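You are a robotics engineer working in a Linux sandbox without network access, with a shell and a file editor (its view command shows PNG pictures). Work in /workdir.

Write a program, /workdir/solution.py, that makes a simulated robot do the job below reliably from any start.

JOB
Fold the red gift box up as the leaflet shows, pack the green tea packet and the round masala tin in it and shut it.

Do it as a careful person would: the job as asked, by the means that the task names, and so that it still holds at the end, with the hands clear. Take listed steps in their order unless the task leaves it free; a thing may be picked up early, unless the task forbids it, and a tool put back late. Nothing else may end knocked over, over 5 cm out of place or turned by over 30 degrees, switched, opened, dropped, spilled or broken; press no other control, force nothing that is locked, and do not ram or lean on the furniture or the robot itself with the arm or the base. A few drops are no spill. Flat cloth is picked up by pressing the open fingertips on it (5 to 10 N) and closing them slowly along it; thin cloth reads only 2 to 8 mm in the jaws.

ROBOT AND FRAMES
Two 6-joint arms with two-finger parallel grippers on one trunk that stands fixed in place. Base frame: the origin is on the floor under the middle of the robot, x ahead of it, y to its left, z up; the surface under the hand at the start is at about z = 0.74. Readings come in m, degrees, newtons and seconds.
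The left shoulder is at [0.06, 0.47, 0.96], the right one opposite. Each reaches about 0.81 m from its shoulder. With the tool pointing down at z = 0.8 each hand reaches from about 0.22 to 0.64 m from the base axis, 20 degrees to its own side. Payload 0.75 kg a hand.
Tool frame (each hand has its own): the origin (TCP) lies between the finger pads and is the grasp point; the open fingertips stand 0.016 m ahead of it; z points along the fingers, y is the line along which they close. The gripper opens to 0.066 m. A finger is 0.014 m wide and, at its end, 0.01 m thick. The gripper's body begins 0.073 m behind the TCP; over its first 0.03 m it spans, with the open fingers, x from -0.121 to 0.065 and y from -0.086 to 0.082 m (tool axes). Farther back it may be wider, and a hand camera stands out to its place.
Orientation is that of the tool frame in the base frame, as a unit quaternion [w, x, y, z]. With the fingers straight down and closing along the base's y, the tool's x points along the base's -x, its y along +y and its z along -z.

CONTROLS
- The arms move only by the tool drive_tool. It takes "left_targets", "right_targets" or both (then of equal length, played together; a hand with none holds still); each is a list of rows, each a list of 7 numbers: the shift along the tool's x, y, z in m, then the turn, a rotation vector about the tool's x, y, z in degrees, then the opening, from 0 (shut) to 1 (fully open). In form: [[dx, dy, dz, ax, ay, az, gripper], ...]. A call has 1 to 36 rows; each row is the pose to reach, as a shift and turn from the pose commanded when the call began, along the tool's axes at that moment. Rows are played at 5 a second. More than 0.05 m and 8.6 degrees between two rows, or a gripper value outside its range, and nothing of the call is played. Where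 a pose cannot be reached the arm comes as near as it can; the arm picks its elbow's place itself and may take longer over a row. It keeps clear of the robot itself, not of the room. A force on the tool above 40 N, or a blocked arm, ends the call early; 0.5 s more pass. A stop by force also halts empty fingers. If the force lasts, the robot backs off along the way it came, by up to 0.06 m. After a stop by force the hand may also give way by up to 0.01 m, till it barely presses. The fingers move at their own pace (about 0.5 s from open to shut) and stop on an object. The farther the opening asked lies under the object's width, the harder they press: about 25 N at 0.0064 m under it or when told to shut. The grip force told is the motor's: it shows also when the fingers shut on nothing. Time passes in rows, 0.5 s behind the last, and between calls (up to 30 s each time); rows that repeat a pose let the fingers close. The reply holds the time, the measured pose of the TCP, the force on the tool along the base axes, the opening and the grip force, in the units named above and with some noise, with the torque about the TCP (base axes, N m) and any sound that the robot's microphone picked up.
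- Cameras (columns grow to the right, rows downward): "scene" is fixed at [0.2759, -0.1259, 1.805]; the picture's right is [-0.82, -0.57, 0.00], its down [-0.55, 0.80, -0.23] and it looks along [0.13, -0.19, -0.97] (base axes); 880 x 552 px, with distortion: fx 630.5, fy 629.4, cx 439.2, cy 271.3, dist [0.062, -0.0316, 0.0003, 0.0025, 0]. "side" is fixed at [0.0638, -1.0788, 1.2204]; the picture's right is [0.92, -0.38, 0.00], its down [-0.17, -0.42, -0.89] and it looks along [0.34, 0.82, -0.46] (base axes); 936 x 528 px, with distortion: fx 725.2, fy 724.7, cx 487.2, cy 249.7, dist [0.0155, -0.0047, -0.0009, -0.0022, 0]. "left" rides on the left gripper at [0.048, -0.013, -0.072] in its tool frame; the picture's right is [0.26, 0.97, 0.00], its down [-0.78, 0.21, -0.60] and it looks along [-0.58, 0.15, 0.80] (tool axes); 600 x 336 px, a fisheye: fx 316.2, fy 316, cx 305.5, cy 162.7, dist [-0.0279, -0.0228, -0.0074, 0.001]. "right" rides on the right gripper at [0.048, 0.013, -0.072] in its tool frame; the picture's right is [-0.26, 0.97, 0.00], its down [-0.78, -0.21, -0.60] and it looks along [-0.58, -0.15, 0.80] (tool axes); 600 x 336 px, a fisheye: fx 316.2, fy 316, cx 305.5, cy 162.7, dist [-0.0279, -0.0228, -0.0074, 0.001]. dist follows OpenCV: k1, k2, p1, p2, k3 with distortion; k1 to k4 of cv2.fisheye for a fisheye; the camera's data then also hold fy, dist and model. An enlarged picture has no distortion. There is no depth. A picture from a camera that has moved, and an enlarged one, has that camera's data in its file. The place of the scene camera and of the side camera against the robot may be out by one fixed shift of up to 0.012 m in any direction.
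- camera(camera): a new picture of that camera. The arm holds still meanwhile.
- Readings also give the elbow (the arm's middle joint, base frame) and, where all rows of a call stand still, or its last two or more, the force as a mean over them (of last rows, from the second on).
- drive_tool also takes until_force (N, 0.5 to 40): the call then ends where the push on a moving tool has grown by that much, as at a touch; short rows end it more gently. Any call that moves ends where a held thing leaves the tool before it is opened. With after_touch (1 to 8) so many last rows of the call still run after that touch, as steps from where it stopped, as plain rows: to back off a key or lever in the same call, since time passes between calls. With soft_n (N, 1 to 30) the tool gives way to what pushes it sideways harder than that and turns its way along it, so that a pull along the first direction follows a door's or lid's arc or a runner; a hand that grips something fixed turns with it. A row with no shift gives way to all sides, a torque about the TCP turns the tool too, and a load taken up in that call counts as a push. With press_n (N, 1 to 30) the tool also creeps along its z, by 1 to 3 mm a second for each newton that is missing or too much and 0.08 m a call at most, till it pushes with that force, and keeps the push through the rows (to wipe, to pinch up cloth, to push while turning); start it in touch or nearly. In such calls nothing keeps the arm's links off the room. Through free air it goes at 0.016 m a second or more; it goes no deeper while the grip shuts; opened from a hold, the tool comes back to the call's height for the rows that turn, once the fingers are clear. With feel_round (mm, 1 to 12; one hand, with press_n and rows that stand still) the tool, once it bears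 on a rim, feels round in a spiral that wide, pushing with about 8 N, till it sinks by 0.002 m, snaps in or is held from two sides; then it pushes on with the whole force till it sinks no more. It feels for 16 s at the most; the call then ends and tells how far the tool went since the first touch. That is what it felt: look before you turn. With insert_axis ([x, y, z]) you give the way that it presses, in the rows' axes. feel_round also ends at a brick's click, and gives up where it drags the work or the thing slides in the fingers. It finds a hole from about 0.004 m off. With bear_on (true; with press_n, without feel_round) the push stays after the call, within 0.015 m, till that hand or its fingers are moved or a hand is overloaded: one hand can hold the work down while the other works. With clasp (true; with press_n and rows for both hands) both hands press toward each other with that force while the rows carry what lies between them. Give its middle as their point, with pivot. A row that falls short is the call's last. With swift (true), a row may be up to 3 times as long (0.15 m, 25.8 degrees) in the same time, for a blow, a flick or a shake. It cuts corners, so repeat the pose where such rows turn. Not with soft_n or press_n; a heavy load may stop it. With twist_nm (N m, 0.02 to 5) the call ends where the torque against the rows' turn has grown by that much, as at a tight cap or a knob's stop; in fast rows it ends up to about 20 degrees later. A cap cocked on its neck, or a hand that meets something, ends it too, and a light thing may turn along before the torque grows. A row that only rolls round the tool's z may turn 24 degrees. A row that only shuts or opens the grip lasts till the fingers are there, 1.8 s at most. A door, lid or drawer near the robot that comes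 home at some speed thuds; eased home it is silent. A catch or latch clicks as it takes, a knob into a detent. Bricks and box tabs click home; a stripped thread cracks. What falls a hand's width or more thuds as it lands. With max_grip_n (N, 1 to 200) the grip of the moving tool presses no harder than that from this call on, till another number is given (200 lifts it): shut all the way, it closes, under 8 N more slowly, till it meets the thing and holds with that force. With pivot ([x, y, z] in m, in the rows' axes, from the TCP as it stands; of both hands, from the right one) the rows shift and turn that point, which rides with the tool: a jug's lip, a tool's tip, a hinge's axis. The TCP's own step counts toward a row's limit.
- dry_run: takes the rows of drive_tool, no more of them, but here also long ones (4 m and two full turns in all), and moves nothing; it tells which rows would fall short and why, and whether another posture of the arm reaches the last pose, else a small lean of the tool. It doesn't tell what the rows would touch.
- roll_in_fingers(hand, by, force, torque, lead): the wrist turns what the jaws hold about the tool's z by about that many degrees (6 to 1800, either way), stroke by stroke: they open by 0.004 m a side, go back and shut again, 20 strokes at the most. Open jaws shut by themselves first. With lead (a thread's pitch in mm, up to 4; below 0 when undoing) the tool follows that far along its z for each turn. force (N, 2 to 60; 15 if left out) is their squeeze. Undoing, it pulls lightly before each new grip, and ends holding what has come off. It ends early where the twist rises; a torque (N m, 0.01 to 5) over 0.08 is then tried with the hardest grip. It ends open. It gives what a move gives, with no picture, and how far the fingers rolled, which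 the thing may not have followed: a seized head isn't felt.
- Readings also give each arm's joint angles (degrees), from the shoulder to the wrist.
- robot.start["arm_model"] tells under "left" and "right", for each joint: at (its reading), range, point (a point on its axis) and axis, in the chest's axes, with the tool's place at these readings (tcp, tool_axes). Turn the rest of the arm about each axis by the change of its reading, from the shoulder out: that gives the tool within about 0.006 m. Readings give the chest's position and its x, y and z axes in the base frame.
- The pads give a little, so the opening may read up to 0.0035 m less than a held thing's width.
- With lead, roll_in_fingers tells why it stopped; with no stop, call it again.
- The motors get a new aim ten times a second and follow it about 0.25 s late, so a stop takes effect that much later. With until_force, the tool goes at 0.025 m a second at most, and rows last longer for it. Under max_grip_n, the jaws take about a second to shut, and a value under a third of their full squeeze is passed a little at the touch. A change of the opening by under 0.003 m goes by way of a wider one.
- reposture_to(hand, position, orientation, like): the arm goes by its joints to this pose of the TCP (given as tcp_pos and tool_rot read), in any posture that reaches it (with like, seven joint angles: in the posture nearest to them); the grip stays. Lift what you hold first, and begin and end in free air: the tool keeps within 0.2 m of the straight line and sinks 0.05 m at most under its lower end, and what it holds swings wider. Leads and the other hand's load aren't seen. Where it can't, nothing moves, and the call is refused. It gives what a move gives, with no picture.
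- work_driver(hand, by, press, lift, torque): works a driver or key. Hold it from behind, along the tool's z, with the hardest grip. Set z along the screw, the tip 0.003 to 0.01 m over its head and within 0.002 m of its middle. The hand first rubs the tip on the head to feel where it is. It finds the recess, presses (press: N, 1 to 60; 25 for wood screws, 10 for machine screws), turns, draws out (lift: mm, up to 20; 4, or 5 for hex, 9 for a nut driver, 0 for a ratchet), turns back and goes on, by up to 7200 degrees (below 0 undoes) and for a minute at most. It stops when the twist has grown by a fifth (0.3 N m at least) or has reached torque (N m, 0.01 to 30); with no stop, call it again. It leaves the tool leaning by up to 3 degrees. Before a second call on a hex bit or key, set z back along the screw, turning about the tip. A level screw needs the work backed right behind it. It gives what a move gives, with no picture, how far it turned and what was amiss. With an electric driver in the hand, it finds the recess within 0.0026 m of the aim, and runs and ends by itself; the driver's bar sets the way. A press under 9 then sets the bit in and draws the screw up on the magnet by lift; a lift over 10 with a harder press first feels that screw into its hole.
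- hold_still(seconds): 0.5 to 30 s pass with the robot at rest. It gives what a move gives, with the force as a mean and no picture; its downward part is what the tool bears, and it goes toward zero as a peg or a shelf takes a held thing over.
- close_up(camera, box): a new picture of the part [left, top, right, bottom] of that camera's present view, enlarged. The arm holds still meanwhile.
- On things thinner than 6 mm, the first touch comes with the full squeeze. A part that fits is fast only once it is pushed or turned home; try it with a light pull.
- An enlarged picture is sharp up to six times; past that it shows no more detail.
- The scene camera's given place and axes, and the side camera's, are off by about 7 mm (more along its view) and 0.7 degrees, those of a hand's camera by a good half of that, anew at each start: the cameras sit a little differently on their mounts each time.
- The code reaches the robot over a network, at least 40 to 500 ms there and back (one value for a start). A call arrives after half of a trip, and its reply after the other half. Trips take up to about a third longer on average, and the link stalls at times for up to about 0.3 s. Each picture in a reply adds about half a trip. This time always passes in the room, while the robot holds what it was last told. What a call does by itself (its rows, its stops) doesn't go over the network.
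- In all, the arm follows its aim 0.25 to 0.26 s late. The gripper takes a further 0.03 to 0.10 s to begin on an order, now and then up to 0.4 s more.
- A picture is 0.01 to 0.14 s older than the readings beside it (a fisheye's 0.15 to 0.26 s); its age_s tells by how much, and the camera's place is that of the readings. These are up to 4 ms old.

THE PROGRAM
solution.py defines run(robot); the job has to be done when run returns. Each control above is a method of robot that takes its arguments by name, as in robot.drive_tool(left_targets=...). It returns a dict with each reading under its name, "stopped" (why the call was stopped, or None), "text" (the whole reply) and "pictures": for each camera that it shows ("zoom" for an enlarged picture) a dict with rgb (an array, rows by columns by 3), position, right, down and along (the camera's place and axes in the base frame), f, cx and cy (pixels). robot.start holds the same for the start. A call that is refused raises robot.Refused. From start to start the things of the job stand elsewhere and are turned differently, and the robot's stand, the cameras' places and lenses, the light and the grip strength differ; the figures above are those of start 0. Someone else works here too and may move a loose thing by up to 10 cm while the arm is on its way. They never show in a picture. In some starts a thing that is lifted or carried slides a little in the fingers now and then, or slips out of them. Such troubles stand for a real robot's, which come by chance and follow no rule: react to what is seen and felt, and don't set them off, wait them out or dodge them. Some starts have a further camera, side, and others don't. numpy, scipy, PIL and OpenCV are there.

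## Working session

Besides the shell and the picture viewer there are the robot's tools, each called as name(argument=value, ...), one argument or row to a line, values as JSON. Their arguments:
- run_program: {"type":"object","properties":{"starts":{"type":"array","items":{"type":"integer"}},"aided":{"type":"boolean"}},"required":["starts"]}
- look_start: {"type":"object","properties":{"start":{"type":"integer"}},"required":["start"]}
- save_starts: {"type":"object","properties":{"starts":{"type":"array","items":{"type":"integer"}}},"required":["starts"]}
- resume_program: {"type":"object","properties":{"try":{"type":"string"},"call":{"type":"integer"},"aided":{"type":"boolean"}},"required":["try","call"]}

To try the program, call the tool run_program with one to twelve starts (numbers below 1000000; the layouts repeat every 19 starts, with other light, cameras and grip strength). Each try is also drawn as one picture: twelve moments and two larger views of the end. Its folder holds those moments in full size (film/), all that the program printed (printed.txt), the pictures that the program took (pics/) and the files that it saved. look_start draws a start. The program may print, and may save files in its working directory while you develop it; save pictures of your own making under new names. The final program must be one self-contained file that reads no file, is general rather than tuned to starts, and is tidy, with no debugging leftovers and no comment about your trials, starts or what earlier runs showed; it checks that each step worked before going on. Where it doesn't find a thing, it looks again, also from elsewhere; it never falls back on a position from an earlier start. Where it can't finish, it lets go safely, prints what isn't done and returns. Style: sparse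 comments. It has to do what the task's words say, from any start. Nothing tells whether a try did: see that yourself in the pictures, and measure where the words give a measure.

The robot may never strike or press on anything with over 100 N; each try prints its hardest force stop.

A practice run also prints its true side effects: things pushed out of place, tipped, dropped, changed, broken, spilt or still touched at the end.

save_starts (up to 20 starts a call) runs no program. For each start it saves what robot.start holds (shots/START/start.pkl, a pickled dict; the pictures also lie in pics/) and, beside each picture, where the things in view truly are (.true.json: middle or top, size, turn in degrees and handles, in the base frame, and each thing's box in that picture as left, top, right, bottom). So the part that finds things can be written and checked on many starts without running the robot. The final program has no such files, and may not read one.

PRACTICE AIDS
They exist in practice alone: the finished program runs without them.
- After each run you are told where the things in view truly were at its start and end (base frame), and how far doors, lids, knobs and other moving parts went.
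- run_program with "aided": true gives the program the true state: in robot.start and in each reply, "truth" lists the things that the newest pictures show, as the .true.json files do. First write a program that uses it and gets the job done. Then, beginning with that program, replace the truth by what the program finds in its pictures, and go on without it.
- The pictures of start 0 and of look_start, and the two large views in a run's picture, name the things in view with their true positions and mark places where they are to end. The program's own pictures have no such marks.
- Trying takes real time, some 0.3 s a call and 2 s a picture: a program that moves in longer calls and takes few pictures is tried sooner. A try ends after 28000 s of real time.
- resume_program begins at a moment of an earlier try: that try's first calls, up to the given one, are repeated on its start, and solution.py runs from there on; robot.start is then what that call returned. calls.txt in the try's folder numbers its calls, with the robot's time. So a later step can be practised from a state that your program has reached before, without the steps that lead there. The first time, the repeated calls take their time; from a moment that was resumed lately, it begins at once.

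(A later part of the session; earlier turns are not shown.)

```bash
cd /workdir; cat src/g_worker.py src/z_dev.py
```

```text
def partner(hand):
    return HANDS[hand == "left"]


def between(name, low, high, step=3):
    return [{name: angle} for angle in np.arange(low, high + 0.1, step)]


def thing_corners(name, at, height=0):
    outline = np.array(THINGS[name]) * 1.1
    return to_world(at, np.vstack([np.insert(outline, 2, height + z, 1) for z in (0, 17)]))


class Worker:
    """Moves the hands about the box and keeps track of it."""

    def __init__(self, robot):
        self.robot, self.body = robot, Body(robot)
        self.arm, self.eyes = self.body.arm, Eyes(robot, self.body)
        self.room = Room(self.arm)
        self.at, self.angles, self.unsure = None, {}, []
        self.holding, self.carrying, self.packed, self.calibrated = {}, {}, {}, set()

    def angle(self, name):
        return self.angles.get(name, 0)

    def expect(self, angles, *unsure):
        """The angles that the next move should leave, and the options among which the next look is to choose."""
        self.angles.update(angles)
        self.unsure += unsure

    def wait(self, seconds=0.5):
        self.body.take(self.robot.hold_still(seconds=seconds))

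    def world(self, points, at=None):
        origin, B = place(self.at if at is None else at)
        return [(origin + B @ p / 1000, B @ R, None if g is None else g / 1000, -n * Z if np.isscalar(n) else B @ n) for p, R, g, n in points]

    def go(self, hand, points, step=0.035, limit=None, at=None):
        self.body.move(step=step, limit=limit, **{hand: self.world(points, at)})

    def box_points(self):
        return to_world(self.at, dots(self.angles))

    def obstacles(self, hand):
        other = self.arm[partner(hand)]
        p, R, joints, _ = other.links(other.aim)
        blocks = gripper(other.width * 1000)
        points = [p + np.r_[corners(blocks), blocks.mean(1)] @ R.T / 1000, np.linspace(joints[2], joints[4], 8) - 0.03 * Z, self.room.thing_points()]
        return np.vstack(points + ([] if self.at is None else [self.box_points()]))

    def travel(self, hand, goal, opening=None):
        arm, load = self.arm[hand], hand in self.carrying
        blocks = gripper(1000 * max(opening or 0, arm.width), load)
        nodes, rows = self.room.route(hand, goal, blocks, self.obstacles(hand)), []
        arm.bias = 0.3 * arm.bias
        for a, b in zip(nodes, nodes[1:]):
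            if a[4] * b[4] < 0:
                if rows:
                    self.body.play({hand: rows})
                self.body.repose(hand, b)
                rows = []
                continue
            p, R = arm.fk(np.linspace(a, b, 21))
            turn = np.degrees(np.arccos(np.clip(((R[1:] * R[:-1]).sum((1, 2)) - 1) / 2, -1, 1)))
            n = int(20 * max(np.linalg.norm(np.diff(p, axis=0), axis=1).max() / 0.04, turn.max() / 7.5) * (1.3 if load else 1)) + 1
            rows += [(q, arm.grip, 0 * Z) for q in np.linspace(a, b, n + 1)[1:]]
        rows.append((goal, arm.grip, 0 * Z))
        if opening is not None and not load:
            rows[len(rows) // 2:] = [(q, opening, push) for q, _, push in rows[len(rows) // 2:]]
        self.body.play({hand: rows}, None if load else 200)

    def travel_to(self, hand, point, flip, at=None):
        p, R, opening, _ = self.world([point], at)[0]
        self.travel(hand, self.arm[hand].ik(p, R, flip)[0], opening)

    def park(self, hand):
        arm = self.arm[hand]
        p = V(0.3, 0.42 if hand == "left" else -0.47, 1.0)
        q = arm.ik(p, rot(Z, 40 if hand == "left" else -40) @ DOWN, False)[0]
        if np.abs(q - arm.aim).max() > 0.1:
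            self.travel(hand, q)

    def withdraw(self, hand):
        """Opens the hand where it is and draws it back."""
        arm = self.arm[hand]
        p, R = arm.pose()
        if self.room.clearance(arm, arm.aim, gripper(1000 * arm.width), self.obstacles(hand))[0] > 25 and p[2] > BOARD_Z + 0.04:
            return
        opening = min(max(arm.width + 0.008, 0.024), OPEN)
        self.body.play({hand: [(arm.q + arm.offset, arm.grip, 0 * Z)] * 2})
        self.body.move(step=0.012, limit=200, **{hand: [(p + 0.002 * Z, R, g) for g in (opening / 2 + arm.width / 2, opening, opening)]})
        for away in (Z - R[:, 2], -R[:, 2], Z):
            try:
                return self.body.move(step=0.015, **{hand: [(p + 0.07 * unit(away), R)]})
            except Trouble:
                continue

    def postures(self, hand, targets, far):
        """Of random postures that aim the hand's camera at the targets from these distances, the clear ones."""
        arm, rng = self.arm[hand], np.random.default_rng(len(far))
        roll, bearing, tilt, flip = rng.random((4, len(far)))
        R = about(2, 2 * np.pi * bearing) @ about(1, np.radians(58) * tilt) @ about(2, 2 * np.pi * roll) @ DOWN
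        eye = self.eyes.mount[hand][0]
        ray = R @ unit(-eye * (0.8, 1, 1))
        p = targets - ray * far[:, None] - R @ eye
        q, room = arm.ik(p, R, flip < 0.25)
        ok = np.flatnonzero((room > 0.1) & (np.abs(q[:, 4]) > 0.35) & (p[:, 2] > 0.82) & (ray[:, 2] < -0.5))[:350]
        gap, outline = self.room.clearance(arm, q[ok], gripper(66), self.obstacles(hand)[::3])
        ok = ok[(gap > 38) & (outline[..., 2].min(-1) > 0.8)]
        return q[ok], far[ok]

    def viewpoints(self, hand, count):
        """A tour of postures, as unlike as can be, from which the hand's camera sees the blank."""
        arm, (far, aside) = self.arm[hand], np.random.default_rng(0).random((2, 3000))
        targets = to_world(self.at, V(0, 60, 0)) + aside[:, None] * 0.1 * unit((arm.shoulder - place(self.at)[0]) * (1, 1, 0))
        q, far = self.postures(hand, targets, 0.2 + 0.25 * far ** 2)
        q, chosen = q[far <= np.percentile(far, 55)] if len(q) > 40 else q, [arm.aim]
        for k in range(min(count, len(q))):
            unlike = np.linalg.norm((q[:, None] - chosen) * (3, 3, 3, 1, 1.5, 0.7), axis=-1).min(1)
            chosen.append(q[(unlike * ((q[:, 4] < 0) == (hand == "right" and k >= count - 2))).argmax()])
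        tour = [chosen.pop(0)]
        while chosen:
            tour.append(chosen.pop(np.argmin([np.abs(c - tour[-1]).max() + 9 * (c[4] * tour[-1][4] < 0) for c in chosen])))
        return tour[1:]

    def lookout(self, hand, focus, elsewhere):
        """A posture from which the hand's camera sees this point of the box and that leaves the scene camera its view."""
        arm, target = self.arm[hand], to_world(self.at, V(*focus))
        q, far = self.postures(hand, target, np.linspace(0.21, 0.42, 2500 + elsewhere)[np.random.default_rng(0).permutation(2500)])
        if not len(q):
            return arm.aim
        p, R, joints, _ = arm.links(q)
        eye, scene = to_local(self.at, p + R @ self.eyes.mount[hand][0]) - focus, self.eyes.pose("scene")[0]
        blocks = gripper(66)
        body = np.concatenate([p[:, None] + np.r_[corners(blocks), blocks.mean(1)] @ np.swapaxes(R, 1, 2) / 1000,
                               np.linspace(joints[:, 2], joints[:, 4], 12, axis=1)], 1)

        def shadow(points):
            return ((points - scene) / (points - scene)[..., 2:])[..., :2]

        hidden = (cKDTree(shadow(self.box_points())).query(shadow(body), distance_upper_bound=0.02)[0] < 1).mean(1)
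        way = np.abs((q - arm.aim) * (2, 2, 2, 1, 1, 1)).max(1) + 2 * (q[:, 4] * arm.aim[4] < 0)
        bearing = eye / np.linalg.norm(eye, axis=1)[:, None]
        behind = np.maximum(bearing[:, 1] + 0.25, 0) * (self.angle("back") > 45)
        cost = 2.5 * hidden + 6 * far + 3 * behind + 3 * np.abs(bearing[:, 2] - 0.78) + (-0.3 if elsewhere else 0.35) * way
        return q[cost.argmin()]

    def views(self, *hands, whole=False):
        self.wait()
        things = [thing_corners(name, at) for name, at in self.room.things.items()]
        things += [thing_corners(name, self.in_world(at), 2) for name, at in self.packed.items()]
        for hand in self.carrying:
            p, R = self.arm[hand].pose()
            things.append(p + corners(gripper(64, True)[-1:]) @ R.T / 1000)
        scene = self.eyes.view("scene", things=things) if whole else self.eyes.zoom(self.box_points(), things)
        return [scene] + [self.eyes.view(hand, things=things) for hand in hands]

    def in_world(self, local):
        return V(*to_world(self.at, V(*local[:2], 0))[0, :2], self.at[2] + local[2])

    def in_box(self, at):
        return V(*to_local(self.at, place(at)[0])[0, :2], at[2] - self.at[2])

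    def believe(self, fit):
        self.at, self.angles, self.unsure = fit.at, fit.angles, []

    def look(self, hand="right", focus=(0, 0, 30)):
        """Finds the box's place and angles anew: near where it was, else all round, else from elsewhere."""
        for tries in range(4):
            if tries == 2 and partner(hand) not in self.holding:
                self.park(partner(hand))
            self.travel(hand, self.lookout(hand, focus, tries // 2), OPEN)
            unsure = self.unsure + [between("lid", self.angle("lid") - 10, self.angle("lid") + 10, 2)] * bool(self.angle("back") > 20)
            views = self.views(hand)
            fit = Fit(views, self.at, self.angles)
            fit.track(unsure, 35)
            if fit.holds():
                self.believe(fit)
                return views
            fit = Fit(self.views(whole=True) + views[1:], self.at, self.angles)
            fit.track(unsure, 130)
            if fit.holds():
                self.at = fit.at
        raise Trouble("the box doesn't look as it should")

    def glance(self, hand):
        """A last look from where the hand stands, before it touches the box."""
        views = self.views(hand)
        fit = Fit(views, self.at, self.angles)
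        fit.refine({name: 1.5 for name in self.angles}, (10, 7, 5, 3.5, 2.5, 2), slack=3)
        if not fit.holds(25):
            raise Trouble("the box has moved")
        self.believe(fit)
        return views

    def reach(self, hand, make, variants=((),)):
        """Takes the hand to the start of the best of the paths make(*variant), and gives that variant."""
        margins = np.array([self.room.margin(hand, make(*variant), self.at[None], tall_points(self.angles))[0] for variant in variants])
        merit = np.minimum(margins, 12) - 0.2 * np.arange(len(variants))[:, None] - 2.0 * ((self.arm[hand].aim[4] < 0) != V(0, 1))
        k, flip = np.unravel_index((merit - 99 * (margins < 0)).argmax(), merit.shape)
        if margins[k, flip] < -1:
            raise Trouble("the %s hand doesn't reach the box" % hand)
        self.travel_to(hand, key_poses(make(*variants[k]))[0], flip)
        self.glance(hand)
        self.go(hand, key_poses(make(*variants[k]))[:1])
        self.body.settle(hand, tol=0.0012)
        return variants[k]

    def enter(self, hand, make, *variants, step=0.012):
        """Reaches the best path, follows it to the box, and gives the path."""
        path = make(*self.reach(hand, make, variants or ((),)))
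        self.go(hand, path["enter"][1:], step)
        return path

    def hold(self, hand, make, *variants):
        if hand not in self.holding:
            path = self.enter(hand, make, *variants)
            self.body.settle(hand, tol=0.0015, tries=1 + (make is pin_path))
            self.holding[hand] = self.world(path["leave"])
            self.go(hand, path["hold"], 0.004)

    def let_go(self):
        for hand in list(self.holding):
            self.body.move(step=0.015, **{hand: self.holding.pop(hand)})
            self.park(hand)

    def slide(self, hand, path, flip, way):
        self.park(partner(hand))
        self.travel_to(hand, path["enter"][0], flip)
        self.glance(hand)
        way = way + (self.at - way[0]) * np.linspace(1, 0, len(way))[:, None]
        self.go(hand, path["enter"][:1])
        self.body.settle(hand, tol=0.0015, tries=2)
        self.go(hand, path["enter"][1:], 0.012)
        self.go(hand, path["hold"], 0.004, 15)
        held, flat = path["hold"][-1], not has_handle(self.angles)
        count = int(distance(way[1:], way[:-1]).sum() / (7 if flat else 13)) + 2
        rows = np.array([np.interp(np.linspace(0, 1, count), np.linspace(0, 1, len(way)), column) for column in way.T]).T
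        points = [self.world([held if flat else raised(held, 2)], at)[0] for at in rows]
        # A pressed blank drags on the board, and the arm must lead by that force.
        points = [(*b[:3], b[3] - 0.3 * b[3][2] * (b[0] - a[0]) / (np.linalg.norm(b[0] - a[0]) + 1e-4)) for a, b in zip(points, points[1:])]
        try:
            self.body.move(**{hand: points + points[-1:]})
        finally:
            p, R = self.arm[hand].pose()
            self.at = rows[1 + np.argmin([np.linalg.norm(point[0] - p) + 0.1 * np.linalg.norm(point[1] - R) for point in points])]
        self.go(hand, path["leave"], 0.015, 200)
        if hand == "left":
            self.park(hand)
        self.look()

    def plan(self, teams, near):
        self.check_things()
        return plan_station(self.room, self.at, self.angles, teams, near)

    def bring(self, teams, near=None):
        """Slides the box to where one of the teams of hands can do its work, and tells which."""
        for slides in range(5):
            margins = [team_margin(self.room, team, self.at[None], self.angles)[0] for team in teams]
            if max(margins) > (0.5 if slides or self.holding else 3) and self.room.standing(self.at[None], self.angles, 12)[0] > -15:
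                return int(np.argmax(np.minimum(margins, 6)))
            if self.holding:
                self.let_go()
                self.look()
            team, slide = self.plan(teams, near)
            if slide is None:
                return team
            self.slide(*slide)
        raise Trouble("the box doesn't stay where it is slid")

    def find_blank(self):
        self.wait()
        view = self.eyes.view("scene")
        fit = Fit([view], red_middle(view) * (1, 1, 0), {})
        fit.search(130, 180, 13)
        fit.search(15, 6, 5)
        fit.refine({})
        if not fit.holds(100):
            raise Trouble("the flat box is not in sight")
        self.believe(fit)
        return view

    def find_thing(self, name):
        """Looks all over the board and round it, first by the scene camera and then by the hands' cameras."""
        self.room.things.pop(name, None)
        for camera in ("scene", *HANDS):
            for hand in set(HANDS) - set(self.holding):
                self.park(hand)
            self.wait()
            view = self.eyes.view(camera)
            for _ in range(3 if camera == "scene" else 1):
                at, score = find_thing(view, name, self.room.board, 480)
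                view.hide(thing_corners(name, at))
                if camera == "scene":
                    at, score = find_thing(self.eyes.zoom(to_world(at, V((-60, -60, 17), (60, 60, 17)))), name, at, 24)
                if score > 0.45:
                    self.room.things[name] = at
                    return
        raise Trouble("the %s is not in sight" % name)

    def check_things(self):
        """Sees whether the loose things still lie where they did."""
        view = self.eyes.view("scene") if self.room.things else None
        for name, near in list(self.room.things.items()):
            at, score = find_thing(view, name, near, 120)
            if score > 0.4:
                self.room.things[name] = at
            elif view.sample(view.free, to_world(near, V(0, 0, 17)))[0] > 0.5:
                self.find_thing(name)

    def calibrate(self, hand):
        """Learns the hand's joint offsets and its camera's place from views of the flat blank."""
        eyes = self.eyes
        self.park(partner(hand))
        self.park(hand)
        self.find_blank()
        first, good = len(eyes.sightings), 0
        eyes.places.append(self.at)
        eyes.sight("scene", eyes.zoom(self.box_points()))
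        for q in self.viewpoints(hand, 15 if hand == "right" else 11):
            self.travel(hand, q, OPEN)
            self.wait()
            if eyes.sight(hand, eyes.view(hand)):
                good += 1
                if good in (1, 3):
                    eyes.adjust()
        eyes.adjust()
        self.park(hand)
        view = self.find_blank()
        if good < 5 or distance(self.at, eyes.places[-1]) > 5:
            del eyes.sightings[first:]
            eyes.adjust()
        else:
            self.calibrated.add(hand)
        self.room.board = find_board(view, self.room.board)


import time, pickle, traceback, os
np.set_printoptions(precision=3,suppress=True,linewidth=200)
LOG=open('log.txt','a')
def note(*a): print(*a,file=LOG,flush=True)
TN={'front':'front wall','back':'back wall','lid':'lid','tuck':'tuck flap'}
for _s,_w in ((1,'right'),(-1,'left')):
    for _k,_v in (('front ear','front ear'),('back ear','back ear'),('wing','lid wing'),('outer','outer wall'),('rim','wall top'),('inner','inner wall')): TN[_k,_s]=_w+' '+_v
def short(n): return n[0] if isinstance(n,str) else ''.join(w[0] for w in n[0].split())+'+-'[n[1]<0]
class Spy:
    def __init__(s,robot):
        s._r=robot; s.start=robot.start; s.Refused=robot.Refused; s.n=0; s.T={}; s.clock=0; s.upd(robot.start); s.trace=open('trace.txt','a')
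    def upd(s,r):
        s.clock=r.get('clock',s.clock)
        for t in r.get('truth') or []: s.T[t['name'].replace('red gift box','').strip()]=dict(t,n=s.n)
    def angles(s,since=-1): return {k:s.T[v]['now'] for k,v in TN.items() if v in s.T and s.T[v]['n']>=since}
    def told(s,since=-1): return ' '.join('%s%.0f'%(short(k),a) for k,a in s.angles(since).items() if abs(a)>1.5)
    def __getattr__(s,k):
        f=getattr(s._r,k)
        def g(**a):
            try: r=f(**a)
            except s.Refused as e: note('  REFUSED',s.n,k,str(e)[:150]); raise
            s.n+=1; s.upd(r)
            if r.get('stopped'): note('  STOP',s.n,r['stopped'][:110])
            for m in re.findall(r'heard:.*|.*out of reach.*',r['text']): note('  TEXT',s.n,m[:170])
            if k in('drive_tool','hold_still'):
                h='left' if 'left_targets' in a else 'right'; b=s.T.get('',{})
                print(s.n,'%.0f'%s.clock,h[0] if k=='drive_tool' else '.',len(a.get(h+'_targets',[])),'F',*np.round(r[h+'_ft_force']).astype(int),'w%.1f/%.0f'%(r[h+'_grip_width']*1000,r[h+'_grip_force']),s.told(s.n),*([b['centre'][:2],b['yaw'],'tilt%d'%b['tilt'] if b['tilt'] else ''] if b.get('n')==s.n else []),file=s.trace,flush=True)
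            return r
        return g
    def at(s,n=''): t=s.T[n]; return V(*t['centre'][:2],t['yaw'])
def dump(name,obj): pickle.dump(obj,open(name+'.pkl','wb'))
def pack_view(v): return dict(pic={**v.picture,'rgb':cv2.imencode('.png',v.picture['rgb'])[1]},eye=v.eye,R=v.R,slack=v.slack,free=cv2.imencode('.png',v.free.astype(np.uint8))[1],grey=v.grey)
AID=True; STOP_AFTER=99; MAXFAIL=3
class Halt(BaseException): pass
_holds=Fit.holds; _find=find_thing; DEV=None
def holds(fit,least=60):
    ok=_holds(fit,least); d=DEV
    if d.mode:
        f,n=(c.sum() for c in fit.score()); d.count='%d/%d%s'%(f,n,'' if ok else ' NOHOLD')
        if not ok and not AID: note('  ',d.mode,d.robot.n,d.count)
        return ok or AID
    return ok
Fit.holds=holds
def find_thing(view,name,near,span,height=0):
    at,score=_find(view,name,near,span,height); d=DEV; e=''
    if name in d.robot.T and d.frame:
        t=d.true(name); e=np.round((at-t)*(1000,1000,1),1); e[2]=(e[2]+90)%180-90 if name==TEA else 0
    note('   thing',d.robot.n,name[6:9],span,height,'score %.2f'%score,'err',e)
    if span<100: dump('thing%04d'%d.robot.n+('z' if view.slack[0]>1 else ''),dict(view=pack_view(view),name=name,near=near,span=span,height=height,true=d.true(name) if len(e) else None))
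    return at,score
class Dev(Job):
    mode=None; frame=None; index=0; fails=0
    def true(s,n=''):
        a,b=s.frame; t=s.robot.at(n); return V(*(b[:2]+(rot(Z,b[2]-a[2])@V(*(t-a)[:2],0))[:2]),t[2]+b[2]-a[2])
    def calibrate(s,hand):
        super().calibrate(hand)
        if '' in s.robot.T: s.frame=(s.robot.at(),s.eyes.places[-1].copy())
        note(' calib',hand,len(s.eyes.sightings),s.calibrated,np.degrees(s.arm[hand].offset).round(1),(s.eyes.fix[hand][:3]*1000).round(1))
    def views(s,*a,**k):
        s.since=s.robot.n+2; v=super().views(*a,**k); R=s.robot
        dump('look%04d'%R.n,dict(mode=s.mode,views=[pack_view(x) for x in v],at=s.at,angles=dict(s.angles),unsure=s.unsure,true=s.true() if s.frame else None,tangles=R.angles(),fresh=list(R.angles(s.since)),step=s.index)); return v
    def look(s,*a,**k):
        s.mode='look'
        try: return super().look(*a,**k)
        finally: s.mode=None
    def glance(s,*a):
        s.mode='glance'
        try: return super().glance(*a)
        finally: s.mode=None
    def believe(s,fit):
        R=s.robot
        if s.mode and s.frame:
            t=s.true(); e=np.r_[to_local(t,place(fit.at)[0])[0,:2],turn_between(t[2],fit.at[2])]; fresh=R.angles(s.since)
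            bad={k:fit.angles.get(k,0)-a for k,a in fresh.items() if abs(fit.angles.get(k,0)-a)>3}
            fix=AID and (np.hypot(*e[:2])>3.5 or abs(e[2])>1.5 or any(abs(x)>7 for k,x in bad.items() if k[0] not in('rim','inner')) or any(abs(bad.get(('rim',u),0)+bad.get(('inner',u),0))>9 for u in(1,-1)))
            note('  ',s.mode,R.n,'t%.0f'%R.clock,s.count,'e',*e.round(1),*['%s%+.0f'%(short(k),x) for k,x in bad.items()],'FIXED' if fix else '',('| '+R.told()) if s.mode=='look' else '')
            if fix:
                if np.hypot(*e[:2])>3.5 or abs(e[2])>1.5: fit.at=V(*t[:2],fit.at[2]-e[2])
                fit.angles.update({k:a for k,a in fresh.items() if k in fit.angles or abs(a)>3})
        elif s.mode: note('  ',s.mode,R.n,'t%.0f'%R.clock,s.count,fit.at,*['%s%.0f'%(short(k),a) for k,a in fit.angles.items() if abs(a)>1.5 and s.mode=='look'])
        super().believe(fit)
    def slide(s,h,path,flip,way):
        note('  slide',s.robot.n,h,path['hold'][-1][0].round(),flip,way[0],way[-1]); super().slide(h,path,flip,way)
        note('  slid off by',np.round((s.at-way[-1])*(1000,1000,1),1))
    def parts(s): return dict(job=s,body=s.body,eyes=s.eyes,room=s.room,**s.arm)
    def save(s):
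        skip=('robot','body','eyes','room','arm','arms','reply','scene')
        dump('state%04d'%s.robot.n,dict({k:{a:b for a,b in o.__dict__.items() if a not in skip} for k,o in s.parts().items()},n=s.robot.n,T=s.robot.T))
    def achieve(s,step,*args,**k):
        s.index=[i for i,x in enumerate(s.steps()) if x[1]==step and tuple(x[2:])==args][0]
        if s.index>STOP_AFTER: raise Halt
        def logged(*a):
            s.save(); note('STEP',s.index,step.__name__,*a,'call',s.robot.n,'t%.0f'%s.robot.clock)
            try: return step(*a)
            except (Trouble,s.robot.Refused) as e:
                note('  TROUBLE',s.robot.n,e,[f.name for f in traceback.extract_tb(e.__traceback__)][1:6]); s.fails+=1
                if s.fails>MAXFAIL: raise Halt
                raise
        return super().achieve(logged,*args,**k)
def dev_run(robot,states=None):
    global DEV
    robot=Spy(robot)
    if 'pictures' in robot.start and len(robot.start['pictures'])>2: dump('start',robot.start); DEV=d=Dev(robot)
    else:
        f=states if isinstance(states,str) else min(states,key=lambda f:np.abs(pickle.load(open('/workdir/runs/'+f+'.pkl','rb'))['right']['told'][0]-Arm(robot.start,'right').told[0]).sum())
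        S=pickle.load(open('/workdir/runs/'+f+'.pkl','rb')); now=robot.start; robot.start=pickle.load(open('/workdir/runs/'+f.split('/')[0]+'/start.pkl','rb')); dump('start',robot.start)
        DEV=d=Dev(robot)
        for k,o in d.parts().items(): o.__dict__.update(S[k])
        d.fails=0; robot.n=S['n']; robot.T=S['T']; robot.upd(now); d.body.take(now); note('RESUMED',f)
    try: d.work(d.index)
    except Halt: note('HALT')
    except Exception: note(traceback.format_exc())
    note('END',robot.n,'t%.0f'%robot.clock,robot.told())
def warm(robot):
    """Fresh start with the calibration of an earlier run of the same start."""
    global DEV
    import glob
    robot=Spy(robot); dump('start',robot.start)
    f=[f for f in sorted(glob.glob('/workdir/calib/*.pkl')) if np.abs(np.array(pickle.load(open(f,'rb'))['key'])-robot.start['pictures']['scene']['position']).max()<1e-4][0]
    S=pickle.load(open(f,'rb')); DEV=d=Dev(robot); note('WARM',f)
    d.eyes.__dict__.update(S['eyes']); d.room.board=S['room']['board']; d.calibrated=S['job']['calibrated']; d.frame=S['job'].get('frame')
    for h,arm in d.arm.items(): arm.offset=S[h]['offset']; arm.sync(); d.body.repose(h,arm.aim)
    d.park('left'); d.park('right'); d.find_blank()
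    return d
```

```bash
cd /workdir; cat src/a_motion.py src/b_shapes.py
```

```text
import heapq
import re

import cv2
import numpy as np
from scipy.optimize import least_squares
from scipy.spatial import ConvexHull, cKDTree
from scipy.spatial.transform import Rotation as Rot

X, Y, Z = np.eye(3)
DOWN = np.diag([-1.0, 1.0, -1.0])
HANDS = ("left", "right")
JOINTS = [0, 1, 3, 4, 5, 6]
BOARD_Z = 0.746
TIP = 0.016
OPEN = 0.066
CROOK = np.arctan2(0.0596, 0.3)
STIFF = np.array([50.0, 280.0, 240.0, 30.0, 40.0, 12.0])
PLAY = np.radians([0.3, 0.23, 0.3, 0.19, 0.15, 0.28])
LOADED_PLAY = np.radians([0, 0.055, 0.03, 0, 0, 0])
SAG = np.radians([0, 0.13, 0.13, 0.67, 0.33, 0])


class Trouble(Exception):
    pass


def unit(v):
    v = np.asarray(v, float)
    return v / np.linalg.norm(v)


def spin(axis, angle):
    x, y, z = axis
    K = np.array([[0, -z, y], [z, 0, -x], [-y, x, 0]])
    return np.eye(3) + np.sin(angle) * K + (1 - np.cos(angle)) * K @ K


def rot(axis, degrees):
    return spin(unit(axis), np.radians(degrees))


def exp(v):
    n = np.linalg.norm(v)
    return spin(np.asarray(v) / n, n) if n > 1e-12 else np.eye(3)


def log(R):
    v = np.array([R[2, 1] - R[1, 2], R[0, 2] - R[2, 0], R[1, 0] - R[0, 1]]) / 2
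    s, c = np.linalg.norm(v), (np.trace(R) - 1) / 2
    if c < -0.9:
        return Rot.from_matrix(R).as_rotvec()
    return v * (np.arctan2(s, c) / s) if s > 1e-12 else v


def frame(z, y):
    z = unit(z)
    y = unit(np.asarray(y, float) - z * (np.asarray(y, float) @ z))
    return np.c_[np.cross(y, z), y, z]


def about(axis, angle):
    c, s = np.cos(angle), np.sin(angle)
    i, j = (axis + 1) % 3, (axis + 2) % 3
    R = np.zeros(np.shape(angle) + (3, 3))
    R[..., axis, axis], R[..., i, i], R[..., j, j], R[..., j, i], R[..., i, j] = 1, c, c, s, -s
    return R


def wrap(angle):
    return (angle + np.pi) % (2 * np.pi) - np.pi


class Arm:
    """Kinematics of one arm. Poses are those of the point between the fingertips."""

    def __init__(self, start, hand):
        m = start["arm_model"][hand]
        self.hand = hand
        P = np.array(m["point"])[JOINTS] @ np.array(start["chest axes"]) + start["chest position"]
        self.shoulder = P[1]
        self.upper, self.fore = np.linalg.norm(P[2] - P[1]), np.linalg.norm(P[4] - P[2])
        self.reach = np.linalg.norm(np.array(m["tcp"]) - m["point"][5]) + TIP
        self.sign = np.where([1, 0, 0, 1, 0, 1], np.sign(m["axis"][0][2]), 1)
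        self.limits = np.radians(m["range"])[JOINTS] + np.radians([1.0, -1.0])
        self.offset = np.zeros(6)
        self.bias = np.zeros(6)
        self.read(start)
        self.sync()
        self.grip = self.width

    def links(self, q):
        """The tool's place and turn, and each joint's place and axis, for any number of postures."""
        R, p, P, A = np.eye(3), self.shoulder + 0 * q[..., :3], [], []
        bones = (0 * Z, self.upper * (np.sin(CROOK) * X + np.cos(CROOK) * Z), self.fore * Z, 0 * Z, 0 * Z, self.reach * Z)
        for i, (axis, bone) in enumerate(zip((2, 1, 1, 2, 1, 2), bones)):
            R = R @ about(axis, q[..., i])
            P.append(p)
            A.append(R[..., axis])
            p = p + R @ bone
        return p, R, np.stack(P, -2), np.stack(A, -2)

    def fk(self, q):
        return self.links(q)[:2]

    def ik(self, p, R, flip=False):
        """Joint angles for any number of poses, and how far each lies inside the arm's range (radians)."""
        w = p - self.reach * R[..., 2] - self.shoulder
        r, a, b = np.hypot(w[..., 0], w[..., 1]), self.upper, self.fore
        c = (r * r + w[..., 2] ** 2 - a * a - b * b) / (2 * a * b)
        bend = np.arccos(np.clip(c, -1, 1))
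        yaw = np.arctan2(w[..., 1], w[..., 0])
        lift = np.arctan2(r, w[..., 2]) - np.arctan2(b * np.sin(bend), a + b * np.cos(bend))
        M = about(1, -lift - bend) @ about(2, -yaw) @ R
        s = np.where(flip, -1, 1)
        q = np.stack([yaw, lift - CROOK, bend + CROOK, np.arctan2(s * M[..., 1, 2], s * M[..., 0, 2]),
                      s * np.arccos(np.clip(M[..., 2, 2], -1, 1)), np.arctan2(s * M[..., 2, 1], -s * M[..., 2, 0])], -1)
        room = np.minimum(q - self.offset - self.limits[:, 0], self.limits[:, 1] - q + self.offset).min(-1)
        return q, np.minimum(room, (0.97 - c) * 2)

    def nearest(self, p, R, q):
        both, room = self.ik(np.array([p, p]), np.array([R, R]), np.array([False, True]))
        k = np.abs(both - q).sum(1).argmin()
        return both[k], room[k]

    def read(self, reply):
        h = self.hand
        w, x, y, z = reply[h + "_tool_rot"]
        R = Rot.from_quat([x, y, z, w]).as_matrix()
        self.told = (np.array(reply[h + "_tcp_pos"]) + TIP * R[:, 2], R)
        q = np.radians(reply[h + "_joint angles"])[JOINTS] * self.sign
        fine = self.nearest(*self.told, q)[0]
        self.q = fine if np.abs(fine - q).max() < 0.02 else q
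        self.width = reply[h + "_grip_width"]
        self.force, self.torque = np.array(reply[h + "_ft_force"]), np.array(reply[h + "_wrist_torque"])

    def sync(self, cmd=None):
        self.cmd = cmd or self.told
        self.aim = self.q + self.offset
        self.way = np.zeros(6)
        self.push = np.zeros(3)

    def pose(self):
        return self.fk(self.q + self.offset)

    def goal(self):
        return self.fk(self.aim)

    def plan(self, points, step, turn):
        """Joint rows along straight lines through (place, orientation, opening, push) points."""
        (p0, R0), g0, f0, q, rows = self.goal(), self.grip, self.push, self.aim, []
        for point in points:
            p, R, g, f = (*point, None, None, None)[:4]
            f = f0 if f is None else np.asarray(f, float)
            p = p0 if p is None else np.asarray(p, float)
            R = R0 if R is None else R
            g = g0 if g is None else g
            r = log(R0.T @ R)
            n = int(np.ceil(max(np.linalg.norm(p - p0) / step, np.degrees(np.linalg.norm(r)) / turn, 1) - 1e-3))
            for t in np.arange(1, n + 1) / n:
                last, (q, room) = q, self.nearest(p0 + (p - p0) * t, R0 @ exp(r * t), q)
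                if room < -0.01 or np.abs(q - last).max() > 1:
                    raise Trouble("the %s hand can't reach %s" % (self.hand, np.round(p0 + (p - p0) * t, 3)))
                rows.append((q, g0 + (g - g0) * t, f0 + (f - f0) * t))
            p0, R0, g0, f0 = p, R, g, f
        return rows

    def lead(self, q):
        """The command that brings the joints to q against their friction."""
        self.way = np.clip(self.way + (q - self.aim) / np.radians(0.04), -1, 1)
        self.aim = q
        p, R, P, axes = self.links(q)
        give = np.cross(axes, p - P) @ self.push / STIFF
        masses = (((P[1] + P[2]) / 2, 2), (P[2] + 0.55 * (P[4] - P[2]), 4), (P[4] + R @ [-0.012, 0, 0.075], 6))
        load = sum(-9.81 * np.cross(axes, c - P)[:, 2] * (np.arange(6) < n) for c, n in masses)
        return self.fk(q - self.offset + self.bias + (PLAY + LOADED_PLAY * np.abs(load)) * self.way - SAG * load + give)


class Body:
    def __init__(self, robot):
        self.robot = robot
        self.arm = {h: Arm(robot.start, h) for h in HANDS}
        self.reply, self.clicks = robot.start, 0

    def move(self, step=0.035, turn=6.5, limit=None, **points):
        return self.play({h: self.arm[h].plan(p, step, turn) for h, p in points.items()}, limit)

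    def commands(self, rows):
        """The poses to command for joint rows of one hand or both, in steps that the robot takes."""
        last = {h: (*self.arm[h].cmd, self.arm[h].grip) for h in rows}
        for i in range(max(map(len, rows.values()))):
            new, n = {}, 1
            for h in rows:
                arm = self.arm[h]
                q, grip, arm.push = rows[h][min(i, len(rows[h]) - 1)]
                # The jaws make a change of under 3 mm by way of a wider opening.
                if abs(grip - arm.grip) > 0.0031:
                    arm.grip = grip if grip > 0.0031 else 0.0
                p, R = arm.lead(q)
                turn = log(last[h][1].T @ R)
                new[h] = p, turn
                n = max(n, np.linalg.norm(p - last[h][0]) / 0.045, np.degrees(np.linalg.norm(turn)) / 8.2)
            n = int(np.ceil(n))
            for t in np.arange(1, n + 1) / n:
                row = {h: (last[h][0] + (p - last[h][0]) * t, last[h][1] @ exp(turn * t), self.arm[h].grip) for h, (p, turn) in new.items()}
                yield row
            last = row

    def send(self, todo, limit):
        """Plays as many commands as fit in one call, and tells how many."""
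        args, base = {h + "_targets": [] for h in todo[0]}, {h: self.arm[h].cmd for h in todo[0]}
        for n, row in enumerate(todo[:36], 1):
            for h, (p, R, grip) in row.items():
                p0, R0 = base[h]
                self.arm[h].cmd = p, R
                shift = R0.T @ (p - TIP * R[:, 2] - p0 + TIP * R0[:, 2])
                args[h + "_targets"].append([*map(float, shift), *map(float, np.degrees(log(R0.T @ R))), float(np.clip(grip / OPEN, 0, 1))])
            if max(np.linalg.norm(targets[-1][3:6]) for targets in args.values()) > 100:
                break
        self.take(self.robot.drive_tool(**args, **({"max_grip_n": limit} if limit else {})))
        return n

    def play(self, rows, limit=None):
        todo = list(self.commands(rows))
        while todo:
            others = {h: (*arm.cmd, arm.grip) for h, arm in self.arm.items() if h not in rows}
            n, stop = self.send(todo, limit), self.reply["stopped"]
            short = [h for h in rows if h + " hand out of reach" in self.reply["text"]]
            if stop:
                for arm in self.arm.values():
                    arm.cmd = arm.told
                if others:
                    self.send([others], None)
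            if stop and "left the tool" in stop:
                n = int(re.search(r"row (\d+)", stop).group(1))
                todo = todo[min(n, len(todo) - 1):]
                continue
            if stop or short:
                for h in rows:
                    self.arm[h].sync()
                raise Trouble("a hand was stopped" if stop else "a hand fell short of its aim")
            todo = todo[n:]

    def repose(self, hand, q):
        arm = self.arm[hand]
        p, R = arm.fk(q - arm.offset)
        x, y, z, w = Rot.from_matrix(R).as_quat()
        like = np.insert(np.degrees((q - arm.offset) * arm.sign), 2, 0)
        self.take(self.robot.reposture_to(hand=hand, position=(p - TIP * R[:, 2]).tolist(), orientation=[w, x, y, z], like=like.tolist()))
        arm.sync((p, R))
        arm.aim = q

    def take(self, reply):
        self.reply = reply
        self.clicks += bool(re.search(r"heard:.*click", reply["text"]))
        for arm in self.arm.values():
            arm.read(reply)

    def settle(self, *hands, tol=0.0008, tries=3):
        """Work the last millimetres off; only for hands that are in free air."""
        for _ in range(tries):
            rows = {}
            for h in hands:
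                arm = self.arm[h]
                (p, R), (a, A) = arm.pose(), arm.goal()
                if np.linalg.norm(p - a) < tol and np.linalg.norm(log(R @ A.T)) < tol / 0.15:
                    continue
                e = arm.aim - arm.q - arm.offset
                big = np.abs(e) > np.radians(0.03)
                onward = big & (e * arm.way > 0) & (np.abs(arm.way) > 0.9)
                arm.bias = np.clip(arm.bias + np.where(onward, e, 0), -0.03, 0.03)
                arm.way = np.where(big, np.sign(e), arm.way)
                rows[h] = [(arm.aim, arm.grip, arm.push)]
            if not rows:
                break
            self.play(rows)


def V(*values):
    return np.array(values, float)


def sind(degrees):
    return np.sin(np.radians(degrees))


def cosd(degrees):
    return np.cos(np.radians(degrees))


def aimed(z, x):
    z = unit(z)
    return frame(z, np.cross(z, x))


def both_halves(half):
    return half + [(-x, y) for x, y in reversed(half) if x]


def blank():
    """Panels of the blank in mm, x to the right and y toward the lid: parent, a point of the crease, way out, outline."""
    ear = [(83.3, 58), (132, 58), (135.2, 62), (135.2, 96), (111, 110.5), (83.3, 112)]
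    wing = [(77.7, 116), (86, 117), (95, 121.5), (102, 127), (116.7, 143.5), (127.5, 162), (127.5, 200.5), (77.7, 219.5)]
    panels = {
        "base": (None, (0, 0), (0, 0), both_halves([(86, -56), (86, 56)])),
        "front": ("base", (0, -56), (0, -1), both_halves([(0, -103.5), (5, -105), (8.7, -108.5), (10, -113.5), (83.3, -113.5), (83.3, -56)])),
        "back": ("base", (0, 56), (0, 1), both_halves([(83.3, 56), (83.3, 114)])),
        "lid": ("back", (0, 114), (0, 1), both_halves([(77.7, 114), (77.7, 223)])),
        "tuck": ("lid", (0, 223), (0, 1), both_halves([(73.5, 223), (73.5, 255), (72, 263), (67.5, 270), (60, 274.3), (52, 275.5)])),
    }
    for s in (1, -1):
        for name, parent, at, outline in (
            ("front ear", "front", 83.3, [(x, -y) for x, y in ear]),
            ("back ear", "back", 83.3, ear),
            ("wing", "lid", 77.7, wing),
            ("outer", "base", 86, [(86, -56), (143.9, -56), (143.9, 56), (86, 56)]),
            ("rim", ("outer", s), 143.9, [(143.9, -53.5), (148.7, -53.5), (148.7, 53.5), (143.9, 53.5)]),
            ("inner", ("rim", s), 148.7, [(148.7, -53.3), (205.3, -50.5), (205.3, 50.5), (148.7, 53.3)]),
        ):
            panels[name, s] = (parent, (s * at, 0), (s, 0), [(s * x, y) for x, y in outline])
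    return panels


PANELS = blank()


def unfold(angles):
    """For each panel the turn and shift that take it from the flat blank to its place."""
    placed = {}
    for name, (parent, at, out, _) in PANELS.items():
        R, t = placed.get(parent, (np.eye(3), np.zeros(3)))
        S = rot(np.cross(V(*out, 0), Z), angles[name]) if angles.get(name) else np.eye(3)
        placed[name] = R @ S, t + R @ (V(*at, 1) - S @ V(*at, 1))
    return placed


def lineage(name):
    return [name] + lineage(PANELS[name][0]) if name else []


def rim_points(outline, gap):
    """Points along an outline, each with its outward normal."""
    outline = np.array(outline, float)
    sense, rows = np.sign(cv2.contourArea(outline.astype(np.float32), True)), []
    for a, b in zip(outline, np.roll(outline, -1, 0)):
        n = round(np.linalg.norm(b - a) / gap)
        rows += [(*(a + (b - a) * (k + 0.5) / n), *(sense * unit([b[1] - a[1], a[0] - b[0]]))) for k in range(n)]
    return np.array(rows)


def strew(outline, gap):
    outline = np.array(outline, np.float32)
    low, high = outline.min(0), outline.max(0)
    grid = [(x, y) for x in np.arange(low[0], high[0], gap) for y in np.arange(low[1], high[1], gap)]
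    inside = [g for g in grid if cv2.pointPolygonTest(outline, g, True) > gap / 2]
    return np.insert(np.array([*outline, *rim_points(outline, gap)[:, :2], *inside]), 2, 1, 1)


def label_map():
    labels = np.full((820, 860), -1, np.int16)
    for k, panel in enumerate(PANELS.values()):
        cv2.fillPoly(labels, [np.round((np.array(panel[3]) + (215, 125)) * 2).astype(np.int32)], k)
    return labels


NAMES = list(PANELS)
DOTS = [strew(panel[3], 22) for panel in PANELS.values()]
EDGES = np.vstack([np.insert(rim_points(panel[3], 5), 4, k, 1) for k, panel in enumerate(PANELS.values())])
LABELS = label_map()
THINGS = {"round masala tin": [(28 * cosd(a), 28 * sind(a)) for a in range(0, 360, 15)],
          "green tea packet": both_halves([(42.5, -26), (42.5, 26)])}
TIN, TEA = THINGS


def dots(angles):
    return np.vstack([points @ R.T + t for points, (R, t) in zip(DOTS, unfold(angles).values())])


def place(at):
    """Origin and turn for any number of (x, y, yaw) on the board."""
    at = np.asarray(at, float)
    return np.insert(at[..., :2], 2, BOARD_Z, -1), about(2, np.radians(at[..., 2]))


def to_world(at, mm):
    origin, B = place(at)
    return origin[..., None, :] + np.atleast_2d(mm) @ np.swapaxes(B, -1, -2) / 1000


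def to_local(at, points):
    origin, B = place(at)
    return (points - origin[..., None, :]) @ B * 1000


def gripper(opening, load=False):
    """The gripper as blocks in mm (low corner, high corner), from the point between the fingertips."""
    h = opening / 2
    return V([(-7, h, -32), (7, h + 10, 0)], [(-7, -h - 10, -32), (7, -h, 0)],
             [(-19, h, -89), (15, h + 23, -32)], [(-19, -h - 23, -89), (15, -h, -32)],
             [(-22, -86, -119), (22, 86, -89)], [(22, -25, -110), (65, 25, -80)],
             [(-121, -25, -135), (-22, 25, -89)], [(-45, -40, -240), (40, 40, -119)],
             *[[(-60, -h, -25), (60, h, 15)]] * load)


def gap_to(blocks, points):
    points = points[..., None, :]
    d = np.maximum(blocks[:, 0] - points, points - blocks[:, 1])
    return (np.linalg.norm(np.maximum(d, 0), axis=-1) + np.minimum(d.max(-1), 0)).min(-1)


def corners(blocks):
    return np.array([[b[i, 0], b[j, 1], b[k, 2]] for b in blocks for i in (0, 1) for j in (0, 1) for k in (0, 1)])
```

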